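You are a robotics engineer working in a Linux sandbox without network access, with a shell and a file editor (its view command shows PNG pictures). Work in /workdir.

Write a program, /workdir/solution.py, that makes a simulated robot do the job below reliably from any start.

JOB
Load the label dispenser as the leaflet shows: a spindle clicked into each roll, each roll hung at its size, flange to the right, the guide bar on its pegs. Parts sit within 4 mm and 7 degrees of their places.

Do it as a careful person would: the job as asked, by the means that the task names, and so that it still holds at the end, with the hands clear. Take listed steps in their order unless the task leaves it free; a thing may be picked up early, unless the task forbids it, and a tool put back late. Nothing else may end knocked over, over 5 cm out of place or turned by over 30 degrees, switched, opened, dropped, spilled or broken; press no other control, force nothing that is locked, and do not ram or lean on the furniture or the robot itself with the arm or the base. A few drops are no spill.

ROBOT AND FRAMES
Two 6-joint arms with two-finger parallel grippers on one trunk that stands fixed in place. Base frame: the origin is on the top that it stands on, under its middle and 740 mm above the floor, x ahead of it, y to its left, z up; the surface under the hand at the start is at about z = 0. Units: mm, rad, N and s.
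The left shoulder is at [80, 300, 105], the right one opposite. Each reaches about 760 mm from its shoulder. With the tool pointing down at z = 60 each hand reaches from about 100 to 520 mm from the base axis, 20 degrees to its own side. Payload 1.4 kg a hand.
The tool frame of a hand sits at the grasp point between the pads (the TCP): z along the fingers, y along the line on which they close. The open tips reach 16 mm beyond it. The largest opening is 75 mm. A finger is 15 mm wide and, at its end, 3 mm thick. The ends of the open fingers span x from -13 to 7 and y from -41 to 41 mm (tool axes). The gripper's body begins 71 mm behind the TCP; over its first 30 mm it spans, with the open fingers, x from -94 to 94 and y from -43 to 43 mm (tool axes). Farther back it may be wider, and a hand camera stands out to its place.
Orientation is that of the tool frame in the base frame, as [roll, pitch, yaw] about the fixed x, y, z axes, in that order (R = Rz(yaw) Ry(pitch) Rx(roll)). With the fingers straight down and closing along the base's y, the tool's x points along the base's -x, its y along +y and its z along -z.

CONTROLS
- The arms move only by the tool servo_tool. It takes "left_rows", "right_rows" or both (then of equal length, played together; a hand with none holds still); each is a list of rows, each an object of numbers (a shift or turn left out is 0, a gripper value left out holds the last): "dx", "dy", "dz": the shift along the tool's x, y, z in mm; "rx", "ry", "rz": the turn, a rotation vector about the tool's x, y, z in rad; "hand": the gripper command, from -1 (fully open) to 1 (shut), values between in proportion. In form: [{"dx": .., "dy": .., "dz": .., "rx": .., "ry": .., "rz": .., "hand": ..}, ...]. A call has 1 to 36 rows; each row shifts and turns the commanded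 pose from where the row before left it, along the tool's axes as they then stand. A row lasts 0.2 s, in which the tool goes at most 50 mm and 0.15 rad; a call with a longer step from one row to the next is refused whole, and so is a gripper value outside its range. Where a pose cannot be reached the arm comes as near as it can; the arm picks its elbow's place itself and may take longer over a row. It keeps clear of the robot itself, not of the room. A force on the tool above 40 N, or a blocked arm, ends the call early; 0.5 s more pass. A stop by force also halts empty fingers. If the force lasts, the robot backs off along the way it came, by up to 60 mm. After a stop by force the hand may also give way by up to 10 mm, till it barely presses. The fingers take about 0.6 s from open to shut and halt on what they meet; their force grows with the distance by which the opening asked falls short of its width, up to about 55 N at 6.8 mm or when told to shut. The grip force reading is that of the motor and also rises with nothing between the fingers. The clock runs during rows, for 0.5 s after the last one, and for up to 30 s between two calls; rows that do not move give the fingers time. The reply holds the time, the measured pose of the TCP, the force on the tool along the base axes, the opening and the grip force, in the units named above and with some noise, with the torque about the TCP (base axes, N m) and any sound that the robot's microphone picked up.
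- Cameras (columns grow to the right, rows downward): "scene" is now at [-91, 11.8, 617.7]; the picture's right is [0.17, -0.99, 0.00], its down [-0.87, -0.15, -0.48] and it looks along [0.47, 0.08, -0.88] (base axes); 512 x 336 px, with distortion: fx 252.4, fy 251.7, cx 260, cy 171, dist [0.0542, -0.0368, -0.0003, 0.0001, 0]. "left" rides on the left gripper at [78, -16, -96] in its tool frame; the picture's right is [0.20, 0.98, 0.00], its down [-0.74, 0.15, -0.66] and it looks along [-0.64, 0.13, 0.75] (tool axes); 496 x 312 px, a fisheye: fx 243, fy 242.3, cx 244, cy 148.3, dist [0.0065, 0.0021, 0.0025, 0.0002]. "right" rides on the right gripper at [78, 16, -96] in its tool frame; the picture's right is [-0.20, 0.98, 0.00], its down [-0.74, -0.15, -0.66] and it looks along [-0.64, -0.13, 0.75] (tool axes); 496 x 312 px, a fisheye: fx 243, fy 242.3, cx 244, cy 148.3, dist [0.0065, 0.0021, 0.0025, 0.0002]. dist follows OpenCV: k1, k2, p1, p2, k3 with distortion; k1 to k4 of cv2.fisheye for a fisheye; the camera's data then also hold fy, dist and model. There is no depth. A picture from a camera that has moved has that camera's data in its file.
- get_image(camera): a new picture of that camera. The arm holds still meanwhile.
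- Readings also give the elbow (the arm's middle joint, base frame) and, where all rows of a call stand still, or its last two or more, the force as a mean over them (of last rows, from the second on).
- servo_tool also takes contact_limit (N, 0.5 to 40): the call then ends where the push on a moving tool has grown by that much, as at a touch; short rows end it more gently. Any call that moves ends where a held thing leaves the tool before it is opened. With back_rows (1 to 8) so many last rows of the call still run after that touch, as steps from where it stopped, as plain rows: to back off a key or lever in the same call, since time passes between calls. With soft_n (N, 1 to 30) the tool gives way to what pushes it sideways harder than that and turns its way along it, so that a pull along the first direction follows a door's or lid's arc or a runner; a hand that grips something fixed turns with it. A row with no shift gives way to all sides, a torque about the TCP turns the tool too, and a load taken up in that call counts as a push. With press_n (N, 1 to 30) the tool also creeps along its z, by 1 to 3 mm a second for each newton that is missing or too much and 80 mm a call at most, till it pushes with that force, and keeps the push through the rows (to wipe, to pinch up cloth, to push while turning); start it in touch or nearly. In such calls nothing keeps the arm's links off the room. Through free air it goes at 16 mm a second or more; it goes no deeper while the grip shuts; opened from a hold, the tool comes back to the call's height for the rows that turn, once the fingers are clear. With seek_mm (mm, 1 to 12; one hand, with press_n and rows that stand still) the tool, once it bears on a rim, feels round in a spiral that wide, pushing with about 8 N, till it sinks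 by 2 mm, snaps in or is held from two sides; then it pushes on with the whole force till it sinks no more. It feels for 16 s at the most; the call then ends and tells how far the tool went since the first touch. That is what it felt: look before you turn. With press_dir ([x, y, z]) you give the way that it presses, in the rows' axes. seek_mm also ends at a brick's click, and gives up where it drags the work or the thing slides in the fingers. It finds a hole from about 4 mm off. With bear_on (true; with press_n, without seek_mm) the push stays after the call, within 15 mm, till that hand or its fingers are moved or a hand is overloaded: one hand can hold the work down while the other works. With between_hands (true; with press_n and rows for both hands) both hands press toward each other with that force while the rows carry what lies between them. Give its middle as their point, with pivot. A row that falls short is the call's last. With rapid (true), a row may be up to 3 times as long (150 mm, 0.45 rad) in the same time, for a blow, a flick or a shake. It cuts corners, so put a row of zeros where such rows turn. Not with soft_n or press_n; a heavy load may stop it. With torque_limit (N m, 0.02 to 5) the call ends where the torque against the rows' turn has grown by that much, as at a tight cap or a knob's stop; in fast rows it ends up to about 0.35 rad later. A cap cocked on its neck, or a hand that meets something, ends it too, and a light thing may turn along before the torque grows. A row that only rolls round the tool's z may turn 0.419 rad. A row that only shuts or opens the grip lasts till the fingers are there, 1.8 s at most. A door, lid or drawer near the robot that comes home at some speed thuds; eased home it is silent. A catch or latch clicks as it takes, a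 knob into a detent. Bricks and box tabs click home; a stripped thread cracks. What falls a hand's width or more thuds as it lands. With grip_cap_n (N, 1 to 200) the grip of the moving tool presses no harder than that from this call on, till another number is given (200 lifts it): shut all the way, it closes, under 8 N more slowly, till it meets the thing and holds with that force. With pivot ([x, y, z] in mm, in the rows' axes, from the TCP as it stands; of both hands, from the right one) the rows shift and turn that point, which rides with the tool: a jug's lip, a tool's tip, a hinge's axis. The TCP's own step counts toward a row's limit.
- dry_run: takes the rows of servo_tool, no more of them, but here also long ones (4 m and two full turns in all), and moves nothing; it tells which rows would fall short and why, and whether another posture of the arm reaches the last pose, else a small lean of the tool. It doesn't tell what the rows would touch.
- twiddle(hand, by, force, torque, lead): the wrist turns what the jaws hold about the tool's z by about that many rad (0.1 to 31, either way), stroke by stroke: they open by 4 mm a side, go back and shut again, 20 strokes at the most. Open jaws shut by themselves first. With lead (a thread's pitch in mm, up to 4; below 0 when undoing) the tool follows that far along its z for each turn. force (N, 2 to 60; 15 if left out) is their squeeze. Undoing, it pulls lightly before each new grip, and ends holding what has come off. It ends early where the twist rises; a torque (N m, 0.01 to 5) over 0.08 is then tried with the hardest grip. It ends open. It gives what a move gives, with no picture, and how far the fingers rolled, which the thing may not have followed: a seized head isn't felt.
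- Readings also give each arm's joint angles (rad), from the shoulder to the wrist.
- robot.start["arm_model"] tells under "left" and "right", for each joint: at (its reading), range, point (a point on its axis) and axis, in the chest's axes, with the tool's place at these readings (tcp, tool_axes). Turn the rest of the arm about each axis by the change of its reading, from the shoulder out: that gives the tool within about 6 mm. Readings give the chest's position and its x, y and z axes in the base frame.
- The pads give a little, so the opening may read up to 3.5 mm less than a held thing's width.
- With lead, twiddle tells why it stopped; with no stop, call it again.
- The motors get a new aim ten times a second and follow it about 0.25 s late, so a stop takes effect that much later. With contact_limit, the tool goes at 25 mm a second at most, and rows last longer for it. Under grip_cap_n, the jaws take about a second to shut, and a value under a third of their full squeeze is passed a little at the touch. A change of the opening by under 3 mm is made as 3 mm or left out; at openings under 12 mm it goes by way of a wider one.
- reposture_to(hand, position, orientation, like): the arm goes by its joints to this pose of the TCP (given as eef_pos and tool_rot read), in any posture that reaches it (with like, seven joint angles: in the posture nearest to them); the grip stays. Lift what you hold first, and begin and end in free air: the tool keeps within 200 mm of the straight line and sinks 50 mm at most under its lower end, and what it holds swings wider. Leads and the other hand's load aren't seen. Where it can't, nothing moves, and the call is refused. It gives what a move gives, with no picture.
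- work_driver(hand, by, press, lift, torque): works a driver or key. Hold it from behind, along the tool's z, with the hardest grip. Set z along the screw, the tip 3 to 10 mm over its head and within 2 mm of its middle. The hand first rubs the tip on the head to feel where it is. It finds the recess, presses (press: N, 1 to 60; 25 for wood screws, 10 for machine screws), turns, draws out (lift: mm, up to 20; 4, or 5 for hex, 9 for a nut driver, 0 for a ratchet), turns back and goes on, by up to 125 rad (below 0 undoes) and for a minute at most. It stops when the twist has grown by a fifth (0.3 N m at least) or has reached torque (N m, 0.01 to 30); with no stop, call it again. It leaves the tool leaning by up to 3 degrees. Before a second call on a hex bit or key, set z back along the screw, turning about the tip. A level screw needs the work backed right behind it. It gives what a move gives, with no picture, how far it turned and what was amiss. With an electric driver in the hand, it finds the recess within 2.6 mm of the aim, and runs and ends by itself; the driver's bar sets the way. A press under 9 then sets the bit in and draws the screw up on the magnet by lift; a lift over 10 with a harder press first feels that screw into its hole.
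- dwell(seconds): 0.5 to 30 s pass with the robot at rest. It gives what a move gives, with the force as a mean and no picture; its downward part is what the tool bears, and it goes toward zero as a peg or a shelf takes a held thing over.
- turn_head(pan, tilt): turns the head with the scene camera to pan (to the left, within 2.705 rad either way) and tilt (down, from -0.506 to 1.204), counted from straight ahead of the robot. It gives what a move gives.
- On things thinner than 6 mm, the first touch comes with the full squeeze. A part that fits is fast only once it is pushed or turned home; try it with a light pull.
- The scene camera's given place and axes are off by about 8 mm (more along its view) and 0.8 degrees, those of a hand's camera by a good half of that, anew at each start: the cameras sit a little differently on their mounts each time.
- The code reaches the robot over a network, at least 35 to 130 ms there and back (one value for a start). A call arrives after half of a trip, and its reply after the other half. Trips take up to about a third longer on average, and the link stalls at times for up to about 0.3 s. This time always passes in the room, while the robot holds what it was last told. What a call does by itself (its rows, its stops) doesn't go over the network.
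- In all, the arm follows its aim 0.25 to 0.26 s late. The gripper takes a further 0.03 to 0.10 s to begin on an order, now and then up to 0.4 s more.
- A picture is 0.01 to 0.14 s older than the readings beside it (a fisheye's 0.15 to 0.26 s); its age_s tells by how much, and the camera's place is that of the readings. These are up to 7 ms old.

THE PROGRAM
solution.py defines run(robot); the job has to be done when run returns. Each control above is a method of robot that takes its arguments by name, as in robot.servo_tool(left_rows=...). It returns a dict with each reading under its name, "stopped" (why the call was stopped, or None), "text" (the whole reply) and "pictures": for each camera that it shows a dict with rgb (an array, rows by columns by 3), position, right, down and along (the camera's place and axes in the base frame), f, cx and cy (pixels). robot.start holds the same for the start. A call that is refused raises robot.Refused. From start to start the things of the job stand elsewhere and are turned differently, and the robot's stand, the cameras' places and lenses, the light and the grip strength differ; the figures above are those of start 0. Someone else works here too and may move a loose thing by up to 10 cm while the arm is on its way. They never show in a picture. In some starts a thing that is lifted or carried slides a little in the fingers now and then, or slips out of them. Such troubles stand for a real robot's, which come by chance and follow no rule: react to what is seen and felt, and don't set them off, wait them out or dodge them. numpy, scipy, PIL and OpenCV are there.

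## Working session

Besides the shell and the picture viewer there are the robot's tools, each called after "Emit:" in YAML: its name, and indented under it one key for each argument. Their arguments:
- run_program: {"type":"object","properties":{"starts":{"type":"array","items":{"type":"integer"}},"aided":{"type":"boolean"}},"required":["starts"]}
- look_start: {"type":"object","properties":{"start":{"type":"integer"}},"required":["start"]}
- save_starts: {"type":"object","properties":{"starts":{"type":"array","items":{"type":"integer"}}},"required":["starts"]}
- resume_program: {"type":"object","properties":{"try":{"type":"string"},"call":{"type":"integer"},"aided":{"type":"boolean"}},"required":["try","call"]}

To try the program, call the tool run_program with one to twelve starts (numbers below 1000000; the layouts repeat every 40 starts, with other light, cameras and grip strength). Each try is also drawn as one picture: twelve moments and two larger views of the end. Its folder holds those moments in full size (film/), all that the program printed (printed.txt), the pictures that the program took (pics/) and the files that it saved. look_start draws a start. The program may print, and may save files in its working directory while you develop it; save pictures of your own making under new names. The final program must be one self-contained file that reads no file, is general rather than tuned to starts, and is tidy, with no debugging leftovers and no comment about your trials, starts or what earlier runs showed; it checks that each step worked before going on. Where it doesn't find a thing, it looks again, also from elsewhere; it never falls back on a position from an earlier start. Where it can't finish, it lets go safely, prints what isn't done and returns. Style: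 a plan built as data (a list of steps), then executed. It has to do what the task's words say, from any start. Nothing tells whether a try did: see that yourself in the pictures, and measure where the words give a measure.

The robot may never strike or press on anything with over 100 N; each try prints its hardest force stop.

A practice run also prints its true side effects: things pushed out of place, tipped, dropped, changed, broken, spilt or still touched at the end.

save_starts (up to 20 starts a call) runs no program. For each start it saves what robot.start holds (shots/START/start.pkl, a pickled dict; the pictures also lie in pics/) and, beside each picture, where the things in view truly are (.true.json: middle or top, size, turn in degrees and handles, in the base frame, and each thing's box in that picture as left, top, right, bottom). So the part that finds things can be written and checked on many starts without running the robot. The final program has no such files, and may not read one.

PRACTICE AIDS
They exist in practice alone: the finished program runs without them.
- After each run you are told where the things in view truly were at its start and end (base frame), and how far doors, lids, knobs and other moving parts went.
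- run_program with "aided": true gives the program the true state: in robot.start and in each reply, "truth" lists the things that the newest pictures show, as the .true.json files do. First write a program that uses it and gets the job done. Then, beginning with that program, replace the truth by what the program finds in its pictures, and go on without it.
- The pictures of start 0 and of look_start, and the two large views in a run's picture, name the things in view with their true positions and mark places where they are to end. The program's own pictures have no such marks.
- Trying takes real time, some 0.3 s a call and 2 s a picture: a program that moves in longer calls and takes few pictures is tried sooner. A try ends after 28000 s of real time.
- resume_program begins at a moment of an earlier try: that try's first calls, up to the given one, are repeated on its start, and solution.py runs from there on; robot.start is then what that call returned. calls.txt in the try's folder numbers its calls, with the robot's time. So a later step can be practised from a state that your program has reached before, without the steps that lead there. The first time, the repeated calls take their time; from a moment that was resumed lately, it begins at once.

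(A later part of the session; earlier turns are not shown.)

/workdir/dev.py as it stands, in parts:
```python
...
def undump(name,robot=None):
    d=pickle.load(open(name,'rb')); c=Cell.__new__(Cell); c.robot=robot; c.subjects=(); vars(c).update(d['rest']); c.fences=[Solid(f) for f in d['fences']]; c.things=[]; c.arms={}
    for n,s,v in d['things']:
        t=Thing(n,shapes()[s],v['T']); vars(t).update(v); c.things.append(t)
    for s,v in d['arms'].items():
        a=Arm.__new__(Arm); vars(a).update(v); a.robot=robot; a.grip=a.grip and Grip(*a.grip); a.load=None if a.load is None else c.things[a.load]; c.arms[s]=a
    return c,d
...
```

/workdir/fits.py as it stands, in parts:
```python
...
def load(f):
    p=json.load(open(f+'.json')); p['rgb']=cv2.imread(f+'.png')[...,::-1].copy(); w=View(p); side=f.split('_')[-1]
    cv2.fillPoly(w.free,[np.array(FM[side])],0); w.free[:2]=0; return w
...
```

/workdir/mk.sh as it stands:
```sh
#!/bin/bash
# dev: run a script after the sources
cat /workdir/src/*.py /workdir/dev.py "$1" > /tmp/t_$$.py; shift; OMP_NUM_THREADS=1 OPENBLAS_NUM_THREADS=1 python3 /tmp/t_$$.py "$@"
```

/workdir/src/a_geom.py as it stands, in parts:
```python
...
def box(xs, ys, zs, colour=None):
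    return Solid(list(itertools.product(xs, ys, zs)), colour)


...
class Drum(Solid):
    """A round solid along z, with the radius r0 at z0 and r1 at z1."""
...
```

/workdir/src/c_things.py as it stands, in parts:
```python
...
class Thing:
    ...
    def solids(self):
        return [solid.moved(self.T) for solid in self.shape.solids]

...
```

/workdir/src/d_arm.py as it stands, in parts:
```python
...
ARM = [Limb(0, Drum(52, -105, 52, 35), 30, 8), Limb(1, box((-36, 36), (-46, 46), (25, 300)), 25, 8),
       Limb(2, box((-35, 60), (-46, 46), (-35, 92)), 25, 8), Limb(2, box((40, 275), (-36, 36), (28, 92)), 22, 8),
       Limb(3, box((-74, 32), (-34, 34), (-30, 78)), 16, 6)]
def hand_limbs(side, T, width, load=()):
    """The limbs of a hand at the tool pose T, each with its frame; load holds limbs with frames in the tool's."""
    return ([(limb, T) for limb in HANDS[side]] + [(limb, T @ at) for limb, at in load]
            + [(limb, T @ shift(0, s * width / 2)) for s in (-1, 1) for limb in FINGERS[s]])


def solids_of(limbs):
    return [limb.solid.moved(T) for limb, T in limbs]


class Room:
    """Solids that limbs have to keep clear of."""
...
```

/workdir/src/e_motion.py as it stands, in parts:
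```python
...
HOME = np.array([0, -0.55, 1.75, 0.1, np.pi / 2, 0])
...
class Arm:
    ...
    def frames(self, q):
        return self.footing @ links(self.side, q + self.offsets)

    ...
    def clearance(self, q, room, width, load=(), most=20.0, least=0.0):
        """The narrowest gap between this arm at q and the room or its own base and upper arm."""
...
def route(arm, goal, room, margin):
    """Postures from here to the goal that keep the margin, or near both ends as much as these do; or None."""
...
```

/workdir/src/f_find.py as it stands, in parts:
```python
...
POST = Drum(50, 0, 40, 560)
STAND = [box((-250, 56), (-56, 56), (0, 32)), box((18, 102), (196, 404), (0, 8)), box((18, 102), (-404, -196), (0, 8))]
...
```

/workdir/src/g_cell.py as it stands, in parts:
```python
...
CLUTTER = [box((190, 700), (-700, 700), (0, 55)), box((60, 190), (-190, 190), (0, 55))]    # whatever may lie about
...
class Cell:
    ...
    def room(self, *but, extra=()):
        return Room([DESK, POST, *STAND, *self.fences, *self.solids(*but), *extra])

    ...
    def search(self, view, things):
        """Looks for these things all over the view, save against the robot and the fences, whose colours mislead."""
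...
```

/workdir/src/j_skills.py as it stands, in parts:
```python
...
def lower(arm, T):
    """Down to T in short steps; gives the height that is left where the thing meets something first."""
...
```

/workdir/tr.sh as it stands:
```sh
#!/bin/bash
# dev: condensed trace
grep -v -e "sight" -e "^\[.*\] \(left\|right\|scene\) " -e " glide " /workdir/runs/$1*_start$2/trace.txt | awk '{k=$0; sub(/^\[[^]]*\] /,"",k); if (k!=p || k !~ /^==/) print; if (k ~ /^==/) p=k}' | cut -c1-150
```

```bash
cd /workdir; cat > t.py <<'E'
import re,collections
o=pickle.load(open('runs/025_start5/dry.pkl','rb'))
print(collections.Counter(re.sub(r'[-\d.]+','#',r)[:260] for C,T,q,r in o).most_common(6))
for j,name in enumerate(['own base','own upper','oth base','oth upper','oth rest','post hand','post arm']):
    L=sorted((round(C[j]),'short' in r and 'no row' not in r.lower() and 'all' not in r[:40].lower()) for C,T,q,r in o if np.argmin(C)==j)
    print(name,' '.join(f"{c}{'X' if b else ''}" for c,b in L))
E
./mk.sh t.py
```

```text
[('every row is in reach', 242), ("right hand would fall short: row # (row #: the arm would meet the robot's body; short by # mm and # rad; no clear posture reaches the last pose from here; it does with the tool turned by [#, #, #] rad about the base axes)", 29), ("right hand would fall short: row # (row #: the arm would meet the robot's body; short by # mm and # rad; no clear posture reaches the last pose from here)", 11), ('right hand would fall short: row #, # (row #: the arm would meet the other arm; short by # mm and # rad; no clear posture reaches the last pose from here)', 8), ("right hand would fall short: row #, # (row #: the arm would meet the robot's body; short by # mm and # rad; no clear posture reaches the last pose from here; it does with the tool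 turned by [#, #, #] rad about the base axes)", 8), ('right hand would fall short: row # (row #: the arm would meet the other arm; short by # mm and # rad; no clear posture reaches the last pose from here; it does with the tool turned by [#, #, #] rad about the base axes)', 8)]
own base -15 -14 -13 -13 -12 -11 -10 -9 -9 -8 -7 -7 -6 -6 -6 -5 -3 -3 -3 -3 -2 -2 -1 -1 -1 0 0 1 2 2 3 3 4 4 4 4 5 6 7 7 8 9 11 11 12 12 13 13 14 14 16 17 18 18 19 20 21 22 22 23 24 24 24 25 26 26 26 26 27 27 28 28 29 31 31 32 33 34
own upper -4 4 4 4 5 9 10 12 13 20 20 22 22 22 22 23 23 25 25 25 26 27 27 27 28 31 31 33 34 34 34 34
oth base -15 -14 -13 -13 -13 -13 -13 -10 -10 -8 -8 -7 -7 -7 -6 -6 -6 -5 -5 -5 -5 -4 -4 -3 -2 -1 -1 2 2 2 3 3 4 7 7 10 10 14 14 15 15 16 17 18 18 19 19 20 20 27 30 30 31
oth upper -13 -13 -13 -12 -8 -5 -4 -2 -1 1 2 3 6 6 10 10 11 12 13 14 14 14 15 16 16 16 17 19 19 19 21 22 23 25 26 27 27 28 29 29 29 30 30 30 32 32 32 32 32 32 34 34 34 34 35 35 35
oth rest 
post hand -15 -15 -15 -15 -14 -14 -13 -13 -12 -12 -11 -9 -8 -8 -8 -8 -7 -7 -6 -6 -6 -6 -5 -3 -2 -2 -2 -1 -1 -1 0 0 1 2 3 3 3 3 4 4 6 6 6 7 7 7 7 8 8 8 9 10 10 10 11 11 12 12 12 13 16 16 16 17 17 17 18 19 19 19 19 20 20 21 21 21 21 22 24 24 25 25 25 25 26 27 28 28 28 28 29 30 31 32 32 33 33 33 34 34 35 35
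post arm -1 8 9 19 21 26 32 33
```

```bash
cd /workdir; cat > t.py <<'E'
import re,collections
o=pickle.load(open('runs/025_start5/dry.pkl','rb'))
def f(r):
    m=re.search(r'short by ([\d.]+)',r); return '' if 'every' in r else f"X({m and m.group(1)})"
for j,name in enumerate(['own base','own upper','oth base','oth upper','oth rest','post hand','post arm']):
    L=sorted((round(C[j]),f(r)) for C,T,q,r in o if np.argmin(C)==j)
    print(name,' '.join(f"{c}{b}" for c,b in L))
E
./mk.sh t.py
```

```text
own base -15X(14.0) -14X(51.0) -13X(44.0) -13X(50.0) -12X(8.0) -11X(29.0) -10X(34.0) -9X(18.0) -9X(49.0) -8X(23.0) -7X(20.0) -7X(8.0) -6X(18.0) -6X(27.0) -6X(49.0) -5X(61.0) -3 -3X(32.0) -3X(59.0) -3X(61.0) -2X(29.0) -2X(38.0) -1 -1X(21.0) -1X(8.0) 0X(36.0) 0X(62.0) 1X(29.0) 2 2X(27.0) 3 3X(39.0) 4 4X(16.0) 4X(51.0) 4X(64.0) 5 6 7X(13.0) 7X(26.0) 8X(37.0) 9 11 11 12 12X(45.0) 13 13 14 14 16 17X(9.0) 18 18 19 20 21 22 22 23 24 24 24 25 26 26 26 26 27 27 28 28 29 31 31 32 33 34
own upper -4 4 4 4 5 9 10 12 13 20 20 22 22 22 22 23 23 25 25 25 26 27 27 27 28 31 31 33 34 34 34 34
oth base -15X(44.0) -14X(35.0) -13X(30.0) -13X(31.0) -13X(35.0) -13X(53.0) -13X(6.0) -10X(23.0) -10X(28.0) -8X(42.0) -8X(52.0) -7X(11.0) -7X(34.0) -7X(37.0) -6X(11.0) -6X(14.0) -6X(4.0) -5 -5X(15.0) -5X(35.0) -5X(37.0) -4X(50.0) -4X(56.0) -3X(37.0) -2X(25.0) -1X(4.0) -1X(8.0) 2X(12.0) 2X(21.0) 2X(26.0) 3 3X(14.0) 4X(47.0) 7 7X(6.0) 10X(20.0) 10X(9.0) 14 14X(16.0) 15 15 16 17X(44.0) 18 18 19 19X(32.0) 20 20 27 30 30 31
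oth upper -13 -13 -13X(38.0) -12X(10.0) -8X(18.0) -5 -4X(44.0) -2 -1X(5.0) 1 2 3 6 6X(4.0) 10 10X(21.0) 11 12X(51.0) 13 14 14 14 15 16 16 16 17 19 19 19 21 22 23 25 26 27 27 28 29 29 29 30 30 30 32 32 32 32 32 32 34 34 34 34 35 35 35
oth rest 
post hand -15 -15 -15 -15 -14 -14 -13 -13 -12 -12X(5.0) -11 -9X(17.0) -8 -8 -8 -8 -7 -7X(6.0) -6 -6 -6 -6X(37.0) -5X(22.0) -3 -2 -2 -2 -1 -1 -1 0 0 1 2 3 3 3 3 4 4 6 6 6 7 7 7 7 8 8 8 9 10 10 10 11 11 12 12 12 13 16 16 16 17 17 17X(28.0) 18 19 19 19 19 20 20 21 21 21 21 22 24 24 25 25 25 25 26 27 28 28 28 28 29 30 31 32 32 33 33 33 34 34 35 35
post arm -1 8 9 19 21 26 32X(20.0) 33
```

```bash
cd /workdir; cat > t.py <<'E'
import re,collections
o=pickle.load(open('runs/025_start5/dry.pkl','rb'))
def f(r):
    m=re.search(r'short by ([\d.]+)',r); return 0 if 'every' in r else float(m.group(1)) if m else 99
bad=np.array([f(r) for C,T,q,r in o])
hands=[hand_limbs('right',T,75) for C,T,q,r in o]
near=np.array([np.argmin(C)<5 for C,T,q,r in o])
def test(name,S):
    R=Room(S); c=np.array([R.clearance(h,80,-99) for h in hands])
    b=c[near&(bad>0)]; g=c[near&(bad==0)]; th=np.sort(b)[-2]
    print(name,'max bad',np.sort(b)[-4:],'good under',(g<th).sum(),len(g))
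B=lambda r,h:[Drum(r,0,r,h,x=60,y=s*300) for s in(-1,1)]
test('drum',B(52,140))
for hx,hy,hz in itertools.product((42,55),(104,115),(8,20,30,45)):
    test(f'plate {hx} {hy} {hz}',B(52,140)+[box((60-hx,60+hx),(s*300-hy,s*300+hy),(0,hz)) for s in(-1,1)])
R=Room(B(52,140)+STAND[1:])
for (C,T,q,r),h,b,n in zip(o,hands,bad,near):
    if b and R.clearance(h,80,-99)>3: print(np.round(C),round(R.clearance(h,80,-99)),T[:3,3],T[:3,2],r[28:100])
E
./mk.sh t.py
```

```text
drum max bad [15.12 17.01 17.19 18.91] good under 39 139
plate 42 104 8 max bad [12.29 13.95 14.28 17.19] good under 31 139
plate 42 104 20 max bad [10.07 11.97 12.29 17.19] good under 29 139
plate 42 104 30 max bad [ 7.73 11.37 11.97 12.29] good under 33 139
plate 42 104 45 max bad [ 6.79  6.87  7.24 11.97] good under 27 139
plate 42 115 8 max bad [12.29 13.95 14.28 17.19] good under 32 139
plate 42 115 20 max bad [10.07 11.61 11.97 12.29] good under 31 139
plate 42 115 30 max bad [ 7.19  7.73 11.97 12.29] good under 36 139
plate 42 115 45 max bad [ 6.79  6.87  7.24 11.97] good under 33 139
plate 55 104 8 max bad [11.97 12.29 13.95 17.19] good under 33 139
plate 55 104 20 max bad [10.07 11.97 12.29 17.19] good under 33 139
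plate 55 104 30 max bad [ 7.73 11.37 11.97 12.29] good under 38 139
plate 55 104 45 max bad [ 5.89  6.79  6.87 11.97] good under 32 139
plate 55 115 8 max bad [11.97 12.29 13.95 17.19] good under 34 139
plate 55 115 20 max bad [10.07 11.61 11.97 12.29] good under 35 139
plate 55 115 30 max bad [ 7.19  7.73 11.97 12.29] good under 43 139
plate 55 115 45 max bad [ 4.19  6.79  6.87 11.97] good under 35 139
[ 4. 24. 99. 99. 99. 99. 99.] 4 [ 198.77 -233.76   56.92] [ 0.32  0.53 -0.79]  row 10 (row 10: the arm would meet the robot's body; short by 51.0 mm a
[99. 99.  7. 23. 99. 72. 44.] 7 [ 39.11 199.69  69.04] [-0.72  0.43 -0.54]  row 10 (row 10: the arm would meet the robot's body; short by 6.0 mm an
[99. 99.  8.  6. 77. 59. 21.] 8 [119.02 215.05  48.16] [ 0.07  0.57 -0.82]  row 9, 10 (row 9: the arm would meet the other arm; short by 4.0 mm and
[99. 99. 10. 29. 99. 46. 49.] 6 [ 79.17 201.32  34.26] [-0.44  0.62 -0.65]  row 10 (row 10: the arm would meet the robot's body; short by 9.0 mm an
[ 99.  99.   7. -12.  41.  99.  -4.] 7 [139.61 266.63 108.71] [ 0.02  0.72 -0.7 ]  row 10 (row 10: the arm would meet the other arm; short by 10.0 mm and 
[99. 99. 14. 16. 83. 99. 49.] 14 [136.5  268.64  52.  ] [-0.6   0.61 -0.52]  row 10 (row 10: the arm would meet the robot's body; short by 16.0 mm a
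[99. 99. 99. 99. 99. -7. 99.] 73 [82.48 10.38 55.39] [-0.54  0.43 -0.72]  row 10 (row 10: the arm would meet the robot's body; short by 6.0 mm an
[ 8. 23. 99. 99. 99. 41. 83.] 8 [  89.13 -105.88   22.21] [ 0.02  0.72 -0.7 ]  row 10 (row 10: the arm would meet the robot's body; short by 37.0 mm a
[17. 30. 99. 99. 99. 99. 99.] 17 [  69.79 -463.99   55.22] [ 0.17 -0.37 -0.91]  row 10 (row 10: the arm would meet the robot's body; short by 9.0 mm an
[47. 41. 99. 99. 99. 17. 99.] 7 [ 43.68 -79.7   42.08] [-0.69  0.4  -0.6 ]  row 10 (row 10: the arm would meet the robot's body; short by 28.0 mm a
[99. 99. 99. 99. 99. -5. 61.] 76 [87.72 31.52 33.45] [-0.4   0.56 -0.73]  row 10 (row 10: the arm would meet the robot's body; short by 22.0 mm a
[ 7.  9. 99. 99. 99. 99. 99.] 7 [  41.61 -474.81   37.54] [-0.43 -0.17 -0.89]  row 10 (row 10: the arm would meet the robot's body; short by 13.0 mm a
[99. 99.  4.  4. 68. 67. 14.] 4 [ 65.16 173.35  38.97] [-0.55  0.3  -0.77]  row 10 (row 10: the arm would meet the robot's body; short by 47.0 mm a
[99. 99. 19. 51. 99. 56. 47.] 14 [ 44.96 186.77  39.32] [-0.67  0.52 -0.53]  row 10 (row 10: the arm would meet the robot's body; short by 32.0 mm a
[99. 99. 12. 10. 70. 96. 54.] 12 [145.89 237.3   75.62] [-0.2   0.61 -0.77]  row 10 (row 10: the arm would meet the other arm; short by 21.0 mm and 
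[ 4. 14. 99. 99. 99. 99. 99.] 4 [ 196.44 -457.4    78.25] [ 0.13 -0.81 -0.57]  row 10 (row 10: the arm would meet the robot's body; short by 16.0 mm a
[ 8. 45. 99. 99. 99. -6.  6.] 8 [  56.77 -105.03   24.4 ] [-0.1   0.36 -0.93]  row 10 (row 10: the arm would meet the robot's body; short by 37.0 mm a
[ 99.  99.  99.  99.  99. -12.  99.] 80 [41.83 -6.76 83.34] [-0.56  0.56 -0.62]  row 10 (row 10: the arm would meet the robot's body; short by 5.0 mm an
[99. 99. 10. 11. 91. 75. 28.] 10 [117.94 227.52  73.93] [-0.38  0.68 -0.63]  row 10 (row 10: the arm would meet the other arm; short by 20.0 mm and 
[ 7. 26. 99. 99. 99. 48. 82.] 7 [  95.21 -105.13   73.8 ] [ 0.28  0.65 -0.71]  row 10 (row 10: the arm would meet the robot's body; short by 26.0 mm a
[99. 99.  4. -1. 99. 99. 44.] 4 [138.16 291.01  95.08] [-0.07  0.84 -0.53]  row 9, 10 (row 9: the arm would meet the other arm; short by 5.0 mm and
[12. 53. 99. 99. 99. 99. 99.] 12 [ 216.73 -153.72   85.9 ] [ 0.49  0.71 -0.5 ]  row 10 (row 10: the arm would meet the robot's body; short by 45.0 mm a
[99. 99. 17. 42. 99. 77. 39.] 4 [ 88.94 200.65  10.6 ] [-0.26  0.56 -0.79]  row 10 (row 10: the arm would meet the robot's body; short by 44.0 mm a
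[ 4. 29. 99. 99. 99. 99. 99.] 4 [ 195.53 -224.52   52.71] [ 0.35  0.53 -0.77]  row 10 (row 10: the arm would meet the robot's body; short by 64.0 mm a
[99. 99. 32. 36. 99. 46. 32.] 32 [ 38.76 163.36  56.61] [-0.53  0.22 -0.82]  row 10 (row 10: the arm would meet the robot's body; short by 20.0 mm a
[99. 96. 99. 99. 99. -9. 99.] 80 [ 47.16 -14.46  68.81] [-0.48  0.61 -0.63]  row 10 (row 10: the arm would meet the robot's body; short by 17.0 mm a
```

```bash
cd /workdir; ls runs/024_start7/cell_* | tail -8; cat > t.py <<'E'
c,_=undump('runs/024_start7/cell_454.pkl'); a=c.arms['left']
print(a.q,a.T,a.width)
other=c.other(a); room=c.room(extra=other.solids()+CLUTTER)
for f in np.linspace(0,1,11):
    q=a.q+(HOME-a.q)*f; fr=a.frames(q); hand=hand_limbs(a.side,fr[4],a.width)
    print(round(f,1),fr[4][:3,3],round(a.clearance(q,room,a.width,(),99,-99)),round(Room([POST]).clearance(hand,99,-99)),round(Room(solids_of([(limb, fr[limb.link]) for limb in ARM[:2]])).clearance(hand,99,-99)))
t=time.time(); print(route(a,HOME,room,15),time.time()-t); print(route(a,HOME,room,7),time.time()-t)
c2,_=undump('runs/024_start7/shot_451.pkl'); print(c2.arms['left'].q)
E
./mk.sh t.py; tail -12 runs/024_start7/calls.txt
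```

```text
runs/024_start7/cell_457.pkl
runs/024_start7/cell_460.pkl
runs/024_start7/cell_463.pkl
runs/024_start7/cell_466.pkl
runs/024_start7/cell_64.pkl
runs/024_start7/cell_67.pkl
runs/024_start7/cell_79.pkl
runs/024_start7/cell_98.pkl
[ 2.48 -0.33  1.96  1.43  2.07 -1.48] [[  0.65  -0.72   0.24 -28.13]
 [ -0.61  -0.69  -0.4   90.06]
 [  0.45   0.12  -0.89 190.99]
 [  0.     0.     0.     1.  ]] 30.0
0.0 [-28.13  90.06 190.99] 17 17 99
0.1 [  6.46  62.4  197.93] -7 -7 99
0.2 [ 49.07  39.07 209.69] -27 -27 99
0.3 [ 99.85  23.11 227.  ] -39 -39 99
0.4 [157.53  18.19 250.37] -4 -4 99
0.5 [219.    27.9  280.03] 52 52 99
0.6 [279.24  54.7  315.79] 66 99 99
0.7 [331.84  98.88 356.98] 65 99 99
0.8 [370.18 157.9  402.49] 61 99 99
0.9 [388.76 226.22 450.79] 61 99 99
1.0 [384.69 296.   500.03] 59 99 99
None 0.44148755073547363
None 0.9039263725280762
[ 1.81 -0.52  2.17  1.31  1.84 -0.72]
458 765.0 s dwell
459 765.9 s reposture_to
460 766.7 s reposture_to
461 769.3 s dwell
462 770.1 s reposture_to
463 771.0 s reposture_to
464 773.5 s dwell
465 774.4 s reposture_to
466 775.2 s reposture_to
467 777.8 s dwell
468 778.6 s reposture_to
469 779.5 s reposture_to
```

```bash
cd /workdir; grep -B7 -A8 -m1 TROUBLE runs/024_start2/trace.txt | cut -c1-150; echo; grep -B5 -A8 -m1 TROUBLE runs/024_start6/trace.txt | cut -c1-150;  ./tr.sh 024 6 | awk '/guide bar on its/{f=1} f' | head -70
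```

```text
[248s c115 p115]   sight loading block 0.9 [293.43 347.66   1.05] 0 err [-0.6  1.7  1.1] t0
[248s c115 p115]   sight white roll 0.58 [294.7  346.69  30.07] 0 err [-1.3  1.7  2.1] t0
[248s c115 p115] == stand a spindle in roll M
[248s c115 p115] spindle put L w12z22t47 tilt47 c1.6
[262s c119 p119]   in hand 0.81 [-0.09  0.12 -0.5   0.17 -2.95  0.18] err [-1.8 -0.8  0.2] t1
[262s c119 p119]   sight loading block 0.9 [291.67 344.67   0.94] 0 err [-2.3 -1.3  0.9] t0
[262s c119 p119]   sight white roll 0.0 [292.98 343.74  29.95] 0 err [-3.  -1.3  2. ] t0
[262s c119 p119] TROUBLE the white roll is not where it was
[272s c125 p125]   sight guide bar 0.8 [137.86 125.25   5.98] 0 err [-1.1 -0.8 -0. ] t0
[272s c125 p125]   sight white roll 0.85 [293.26 344.73  27.99] 0 err [-2.7 -0.3 -0. ] t0
[272s c125 p125]   sight black roll 0.78 [373.43 297.48  15.47] 22 err [ 0.4  2.5 -4.5] t23
[272s c125 p125]   sight blue roll 0.77 [262.46 436.06   9.5 ] 1 err [-2.5  1.1 -0.5] t0
[272s c125 p125]   sight spindle 0.82 [132.26 -77.18  27.96] 0 err [-0.7  0.8 -0. ] t0
[272s c125 p125]   sight spindle 0.75 [210.8  -65.58  27.96] 0 err [-1.2  1.4 -0. ] t0
[272s c125 p125] == lay roll M on the loading block
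[283s c128 p128]   sight loading block 0.86 [290.06 348.88   1.62] 0 err [-3.9  2.8  1.6] t0

[367s c197 p180]    lower [-0.66  1.56 -0.31] [1.  0.6 1.9]
[372s c201 p201]   sight white roll 0.68 [283.59 130.56  53.2 ] 91 err [ 0.6 -0.4  1.2] t90
[372s c201 p201] == lay roll L on the loading block
[372s c201 p201] black roll take L w56z3t0 tilt0 c1.5
[384s c206 p206]   sight black roll 0.14 [414.75 166.58  10.71] 0 err [-15.3  88.6   0.7] t0
[384s c206 p206] TROUBLE the black roll is not where it was
[396s c213 p213]   sight guide bar 0.71 [152.59  50.36   6.04] 0 err [-0.4 -1.6  0. ] t0
[396s c213 p213]   sight black roll 0.0 [428.05 164.6   10.14] 0 err [-2.  86.6  0.1] t0
[396s c213 p213]   sight blue roll 0.75 [242.77 311.91  27.24] 1 err [-1.2 -1.1 -0.8] t0
[396s c213 p213]   sight spindle 0.81 [ 200.08 -235.72   14.6 ] 67 err [-0.9 -0.7 -0.4] t67
[396s c213 p213]   sight spindle 0.77 [ 367.09 -227.12   14.63] 67 err [-0.9 -1.1 -0.4] t67
[396s c213 p213]   sight black roll 0.69 [426.38  77.13  13.84] 34 err [-3.6 -0.9  3.8] t0
[396s c213 p213]   sight spindle 0.82 [ 200.08 -235.74   14.61] 67 err [-0.9 -0.7 -0.4] t67
[396s c213 p213]   sight spindle 0.78 [ 367.03 -227.06   14.64] 67 err [-1.  -1.1 -0.4] t67
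[804s c466 p466] == put the guide bar on its pegs
[814s c470 p470] guide bar take L w14z3t0x108 tilt0 c2.3
[827s c478 p474]   shut left 13.2
[832s c482 p482]   in hand 0.85 [-1.09  1.04  2.35 -0.96 -0.17  0.18] err [ 1.9 -0.7 -1.9] t0
[832s c482 p482] guide bar put L w14z5t0x107 tilt1 c3.4
[840s c485 p485]   in hand 0.92 [-1.52  0.99  4.38 -1.19 -1.07  0.28] err [-0.3  1.9 -6.6] t1
[843s c488 p488]   in hand 0.92 [-0.1   0.06  0.53 -0.69 -0.21 -0.05] err [-0.6  2.7 -7.1] t1
[864s c507 p488]    lower [-2.59  1.61  7.26] [ 0.1 -0.1  1.3]
[865s c508 p488]    lower [-1.51  1.34  2.08] [ 0.7 -0.5  1.8]
[866s c509 p488]    lower [-1.51  2.15  0.69] [ 2.3 -1.   0. ]
[870s c510 p488]    swept (0, np.float64(-0.6641355559987819)) [-0.6   3.37 12.93]
[873s c511 p488]    swept (1.6, np.float64(-0.14023074728612922)) [ 1.32  4.3  13.  ]
[878s c512 p488]    swept (-1.6, np.float64(-3.7863867130863755)) [-1.92  2.58 13.74]
[882s c513 p488]    swept (1.6, np.float64(-0.3309816559361265)) [ 1.    4.41 13.34]
[888s c514 p488]    swept (-2.4, np.float64(-4.063358408399138)) [-2.02  1.75  8.97]
[894s c515 p488]    swept (2.4, np.float64(-0.07038441643118044)) [ 0.63  3.81 10.65]
[900s c516 p488]    swept (-1.6, np.float64(-4.060267044058801)) [-0.79  4.36 12.78]
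[904s c517 p488]    swept (1.6, np.float64(-0.23042823842425017)) [ 0.92  4.75 13.15]
[907s c518 p488] TROUBLE the guide bar stops 18 mm above its place
[926s c527 p527] guide bar pass>R w14z6t-30x-110 c3.2
[941s c533 p533]   in hand 0.91 [-0.4   0.01 -0.52 -0.49  0.61 -0.06] err [ 4.4  0.4 -5.3] t39
[943s c535 p535]   pass 0.89 [ 2.87  6.89  1.12 -2.2  -3.42 -0.15] [ 2.02  7.46  3.38 -2.47 -2.83 -0.48]
[948s c539 p535]   shut right 13.2
[953s c543 p543]   in hand 0.9 [-0.36 -0.94 -1.72  0.    0.08  0.24] err [ 7.3  6.5 -2.7] t39
[957s c544 p543] guide bar put R w14z4t-30x-110 tilt30 c4.1
[962s c547 p547]   in hand 0.83 [ 3.75  0.13 -3.3   0.01  0.69  0.15] err [-0.8  2.9 -2.9] t2
[965s c550 p550]   in hand 0.81 [ 2.13 -0.33 -1.28  0.29  0.53  0.27] err [ 0.4  0.6 -2.9] t1
[965s c550 p550] guide bar pass>L w14z3t10x110 c2.7
[976s c555 p555]   in hand 0.89 [-0.12  0.16  2.78  0.01  0.8  -0.17] err [ 4.6  0.8 -2.7] t53
[977s c557 p557]   pass 0.89 [-1.17 -3.24 -1.79  0.81  1.4  -0.42] [ 3.21 -3.87 -5.18  0.18  1.72 -0.97]
[983s c561 p557]   shut left 13.2
[988s c565 p565]   in hand 0.89 [-1.97  1.45 -1.79 -1.19 -1.69 -0.05] err [ 4.2 -0.2 -4.5] t53
[993s c566 p565] guide bar pass>R w14z6t-30x-110 c3.1
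[1000s c571 p571]   in hand 0.88 [ 0.91  0.16  0.28 -0.86 -1.11 -0.05] err [ 3.6 -0.3 -5.2] t50
[1002s c573 p573]   pass 0.87 [ 3.73  6.53  2.58 -2.36 -3.4  -0.08] [ 4.92  4.86  2.17 -1.34 -3.15  0.71]
[1009s c577 p573]   shut right 13.2
[1013s c581 p581]   in hand 0.91 [-0.04 -0.69 -2.96 -0.12  0.67  0.2 ] err [ 7.4  5.2 -1.2] t51
[1017s c582 p581] guide bar pass>L w14z3t10x110 c2.6
[1025s c587 p587]   in hand 0.87 [ 1.56  0.12 -0.52  0.    0.52  0.11] err [ 3.7  5.1 -0.8] t54
[1026s c589 p589]   pass 0.85 [-0.14 -8.1  -1.18 -0.3   1.54 -0.58] [ 1.53 -9.61 -4.13 -0.62  1.74 -0.89]
[1032s c593 p589]   shut left 13.2
[1036s c597 p597]   in hand 0.89 [-2.81  2.22  1.53 -1.45 -1.49  0.3 ] err [ 4.8  0.4 -5.2] t54
[1041s c598 p597] guide bar put L w14z3t12x107 tilt11 c4.0
[1045s c601 p601]   in hand 0.9 [ 1.01 -0.48 -0.9  -0.77 -0.77 -0.37] err [-1.7  0.9 -6.2] t1
[1048s c604 p604]   in hand 0.9 [ 0.04  0.1   0.64 -0.59 -0.71 -0.11] err [-1.6  0.6 -6. ] t3
[1054s c608 p604]    lower [0.07 0.79 5.13] [ 0.2 -0.6  2.2]
[1056s c609 p604]    lower [-0.56  0.74 -1.69] [-0.3  1.7  1.6]
[1059s c610 p604]    swept (0, np.float64(0.012263482910829219)) [-1.81  0.66  7.77]
[1062s c611 p604]    swept (1.6, np.float64(0.13368052477489434)) [-1.73  0.21  8.21]
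[1066s c612 p604]    swept (-1.6, np.float64(-0.4970079601356202)) [-0.6   0.91  7.34]
[1069s c614 p604]    lower [-1.25  0.38  2.15] [-0.2  3.1  4.3]
[1070s c615 p604]    lower [-1.25  0.28  2.05] [-1.1  3.6  8.3]
[1072s c616 p604]    lower [-1.34  0.3   1.83] [-3.1  5.7 10. ]
[1076s c620 p620] == check the work, with the hands clear
```

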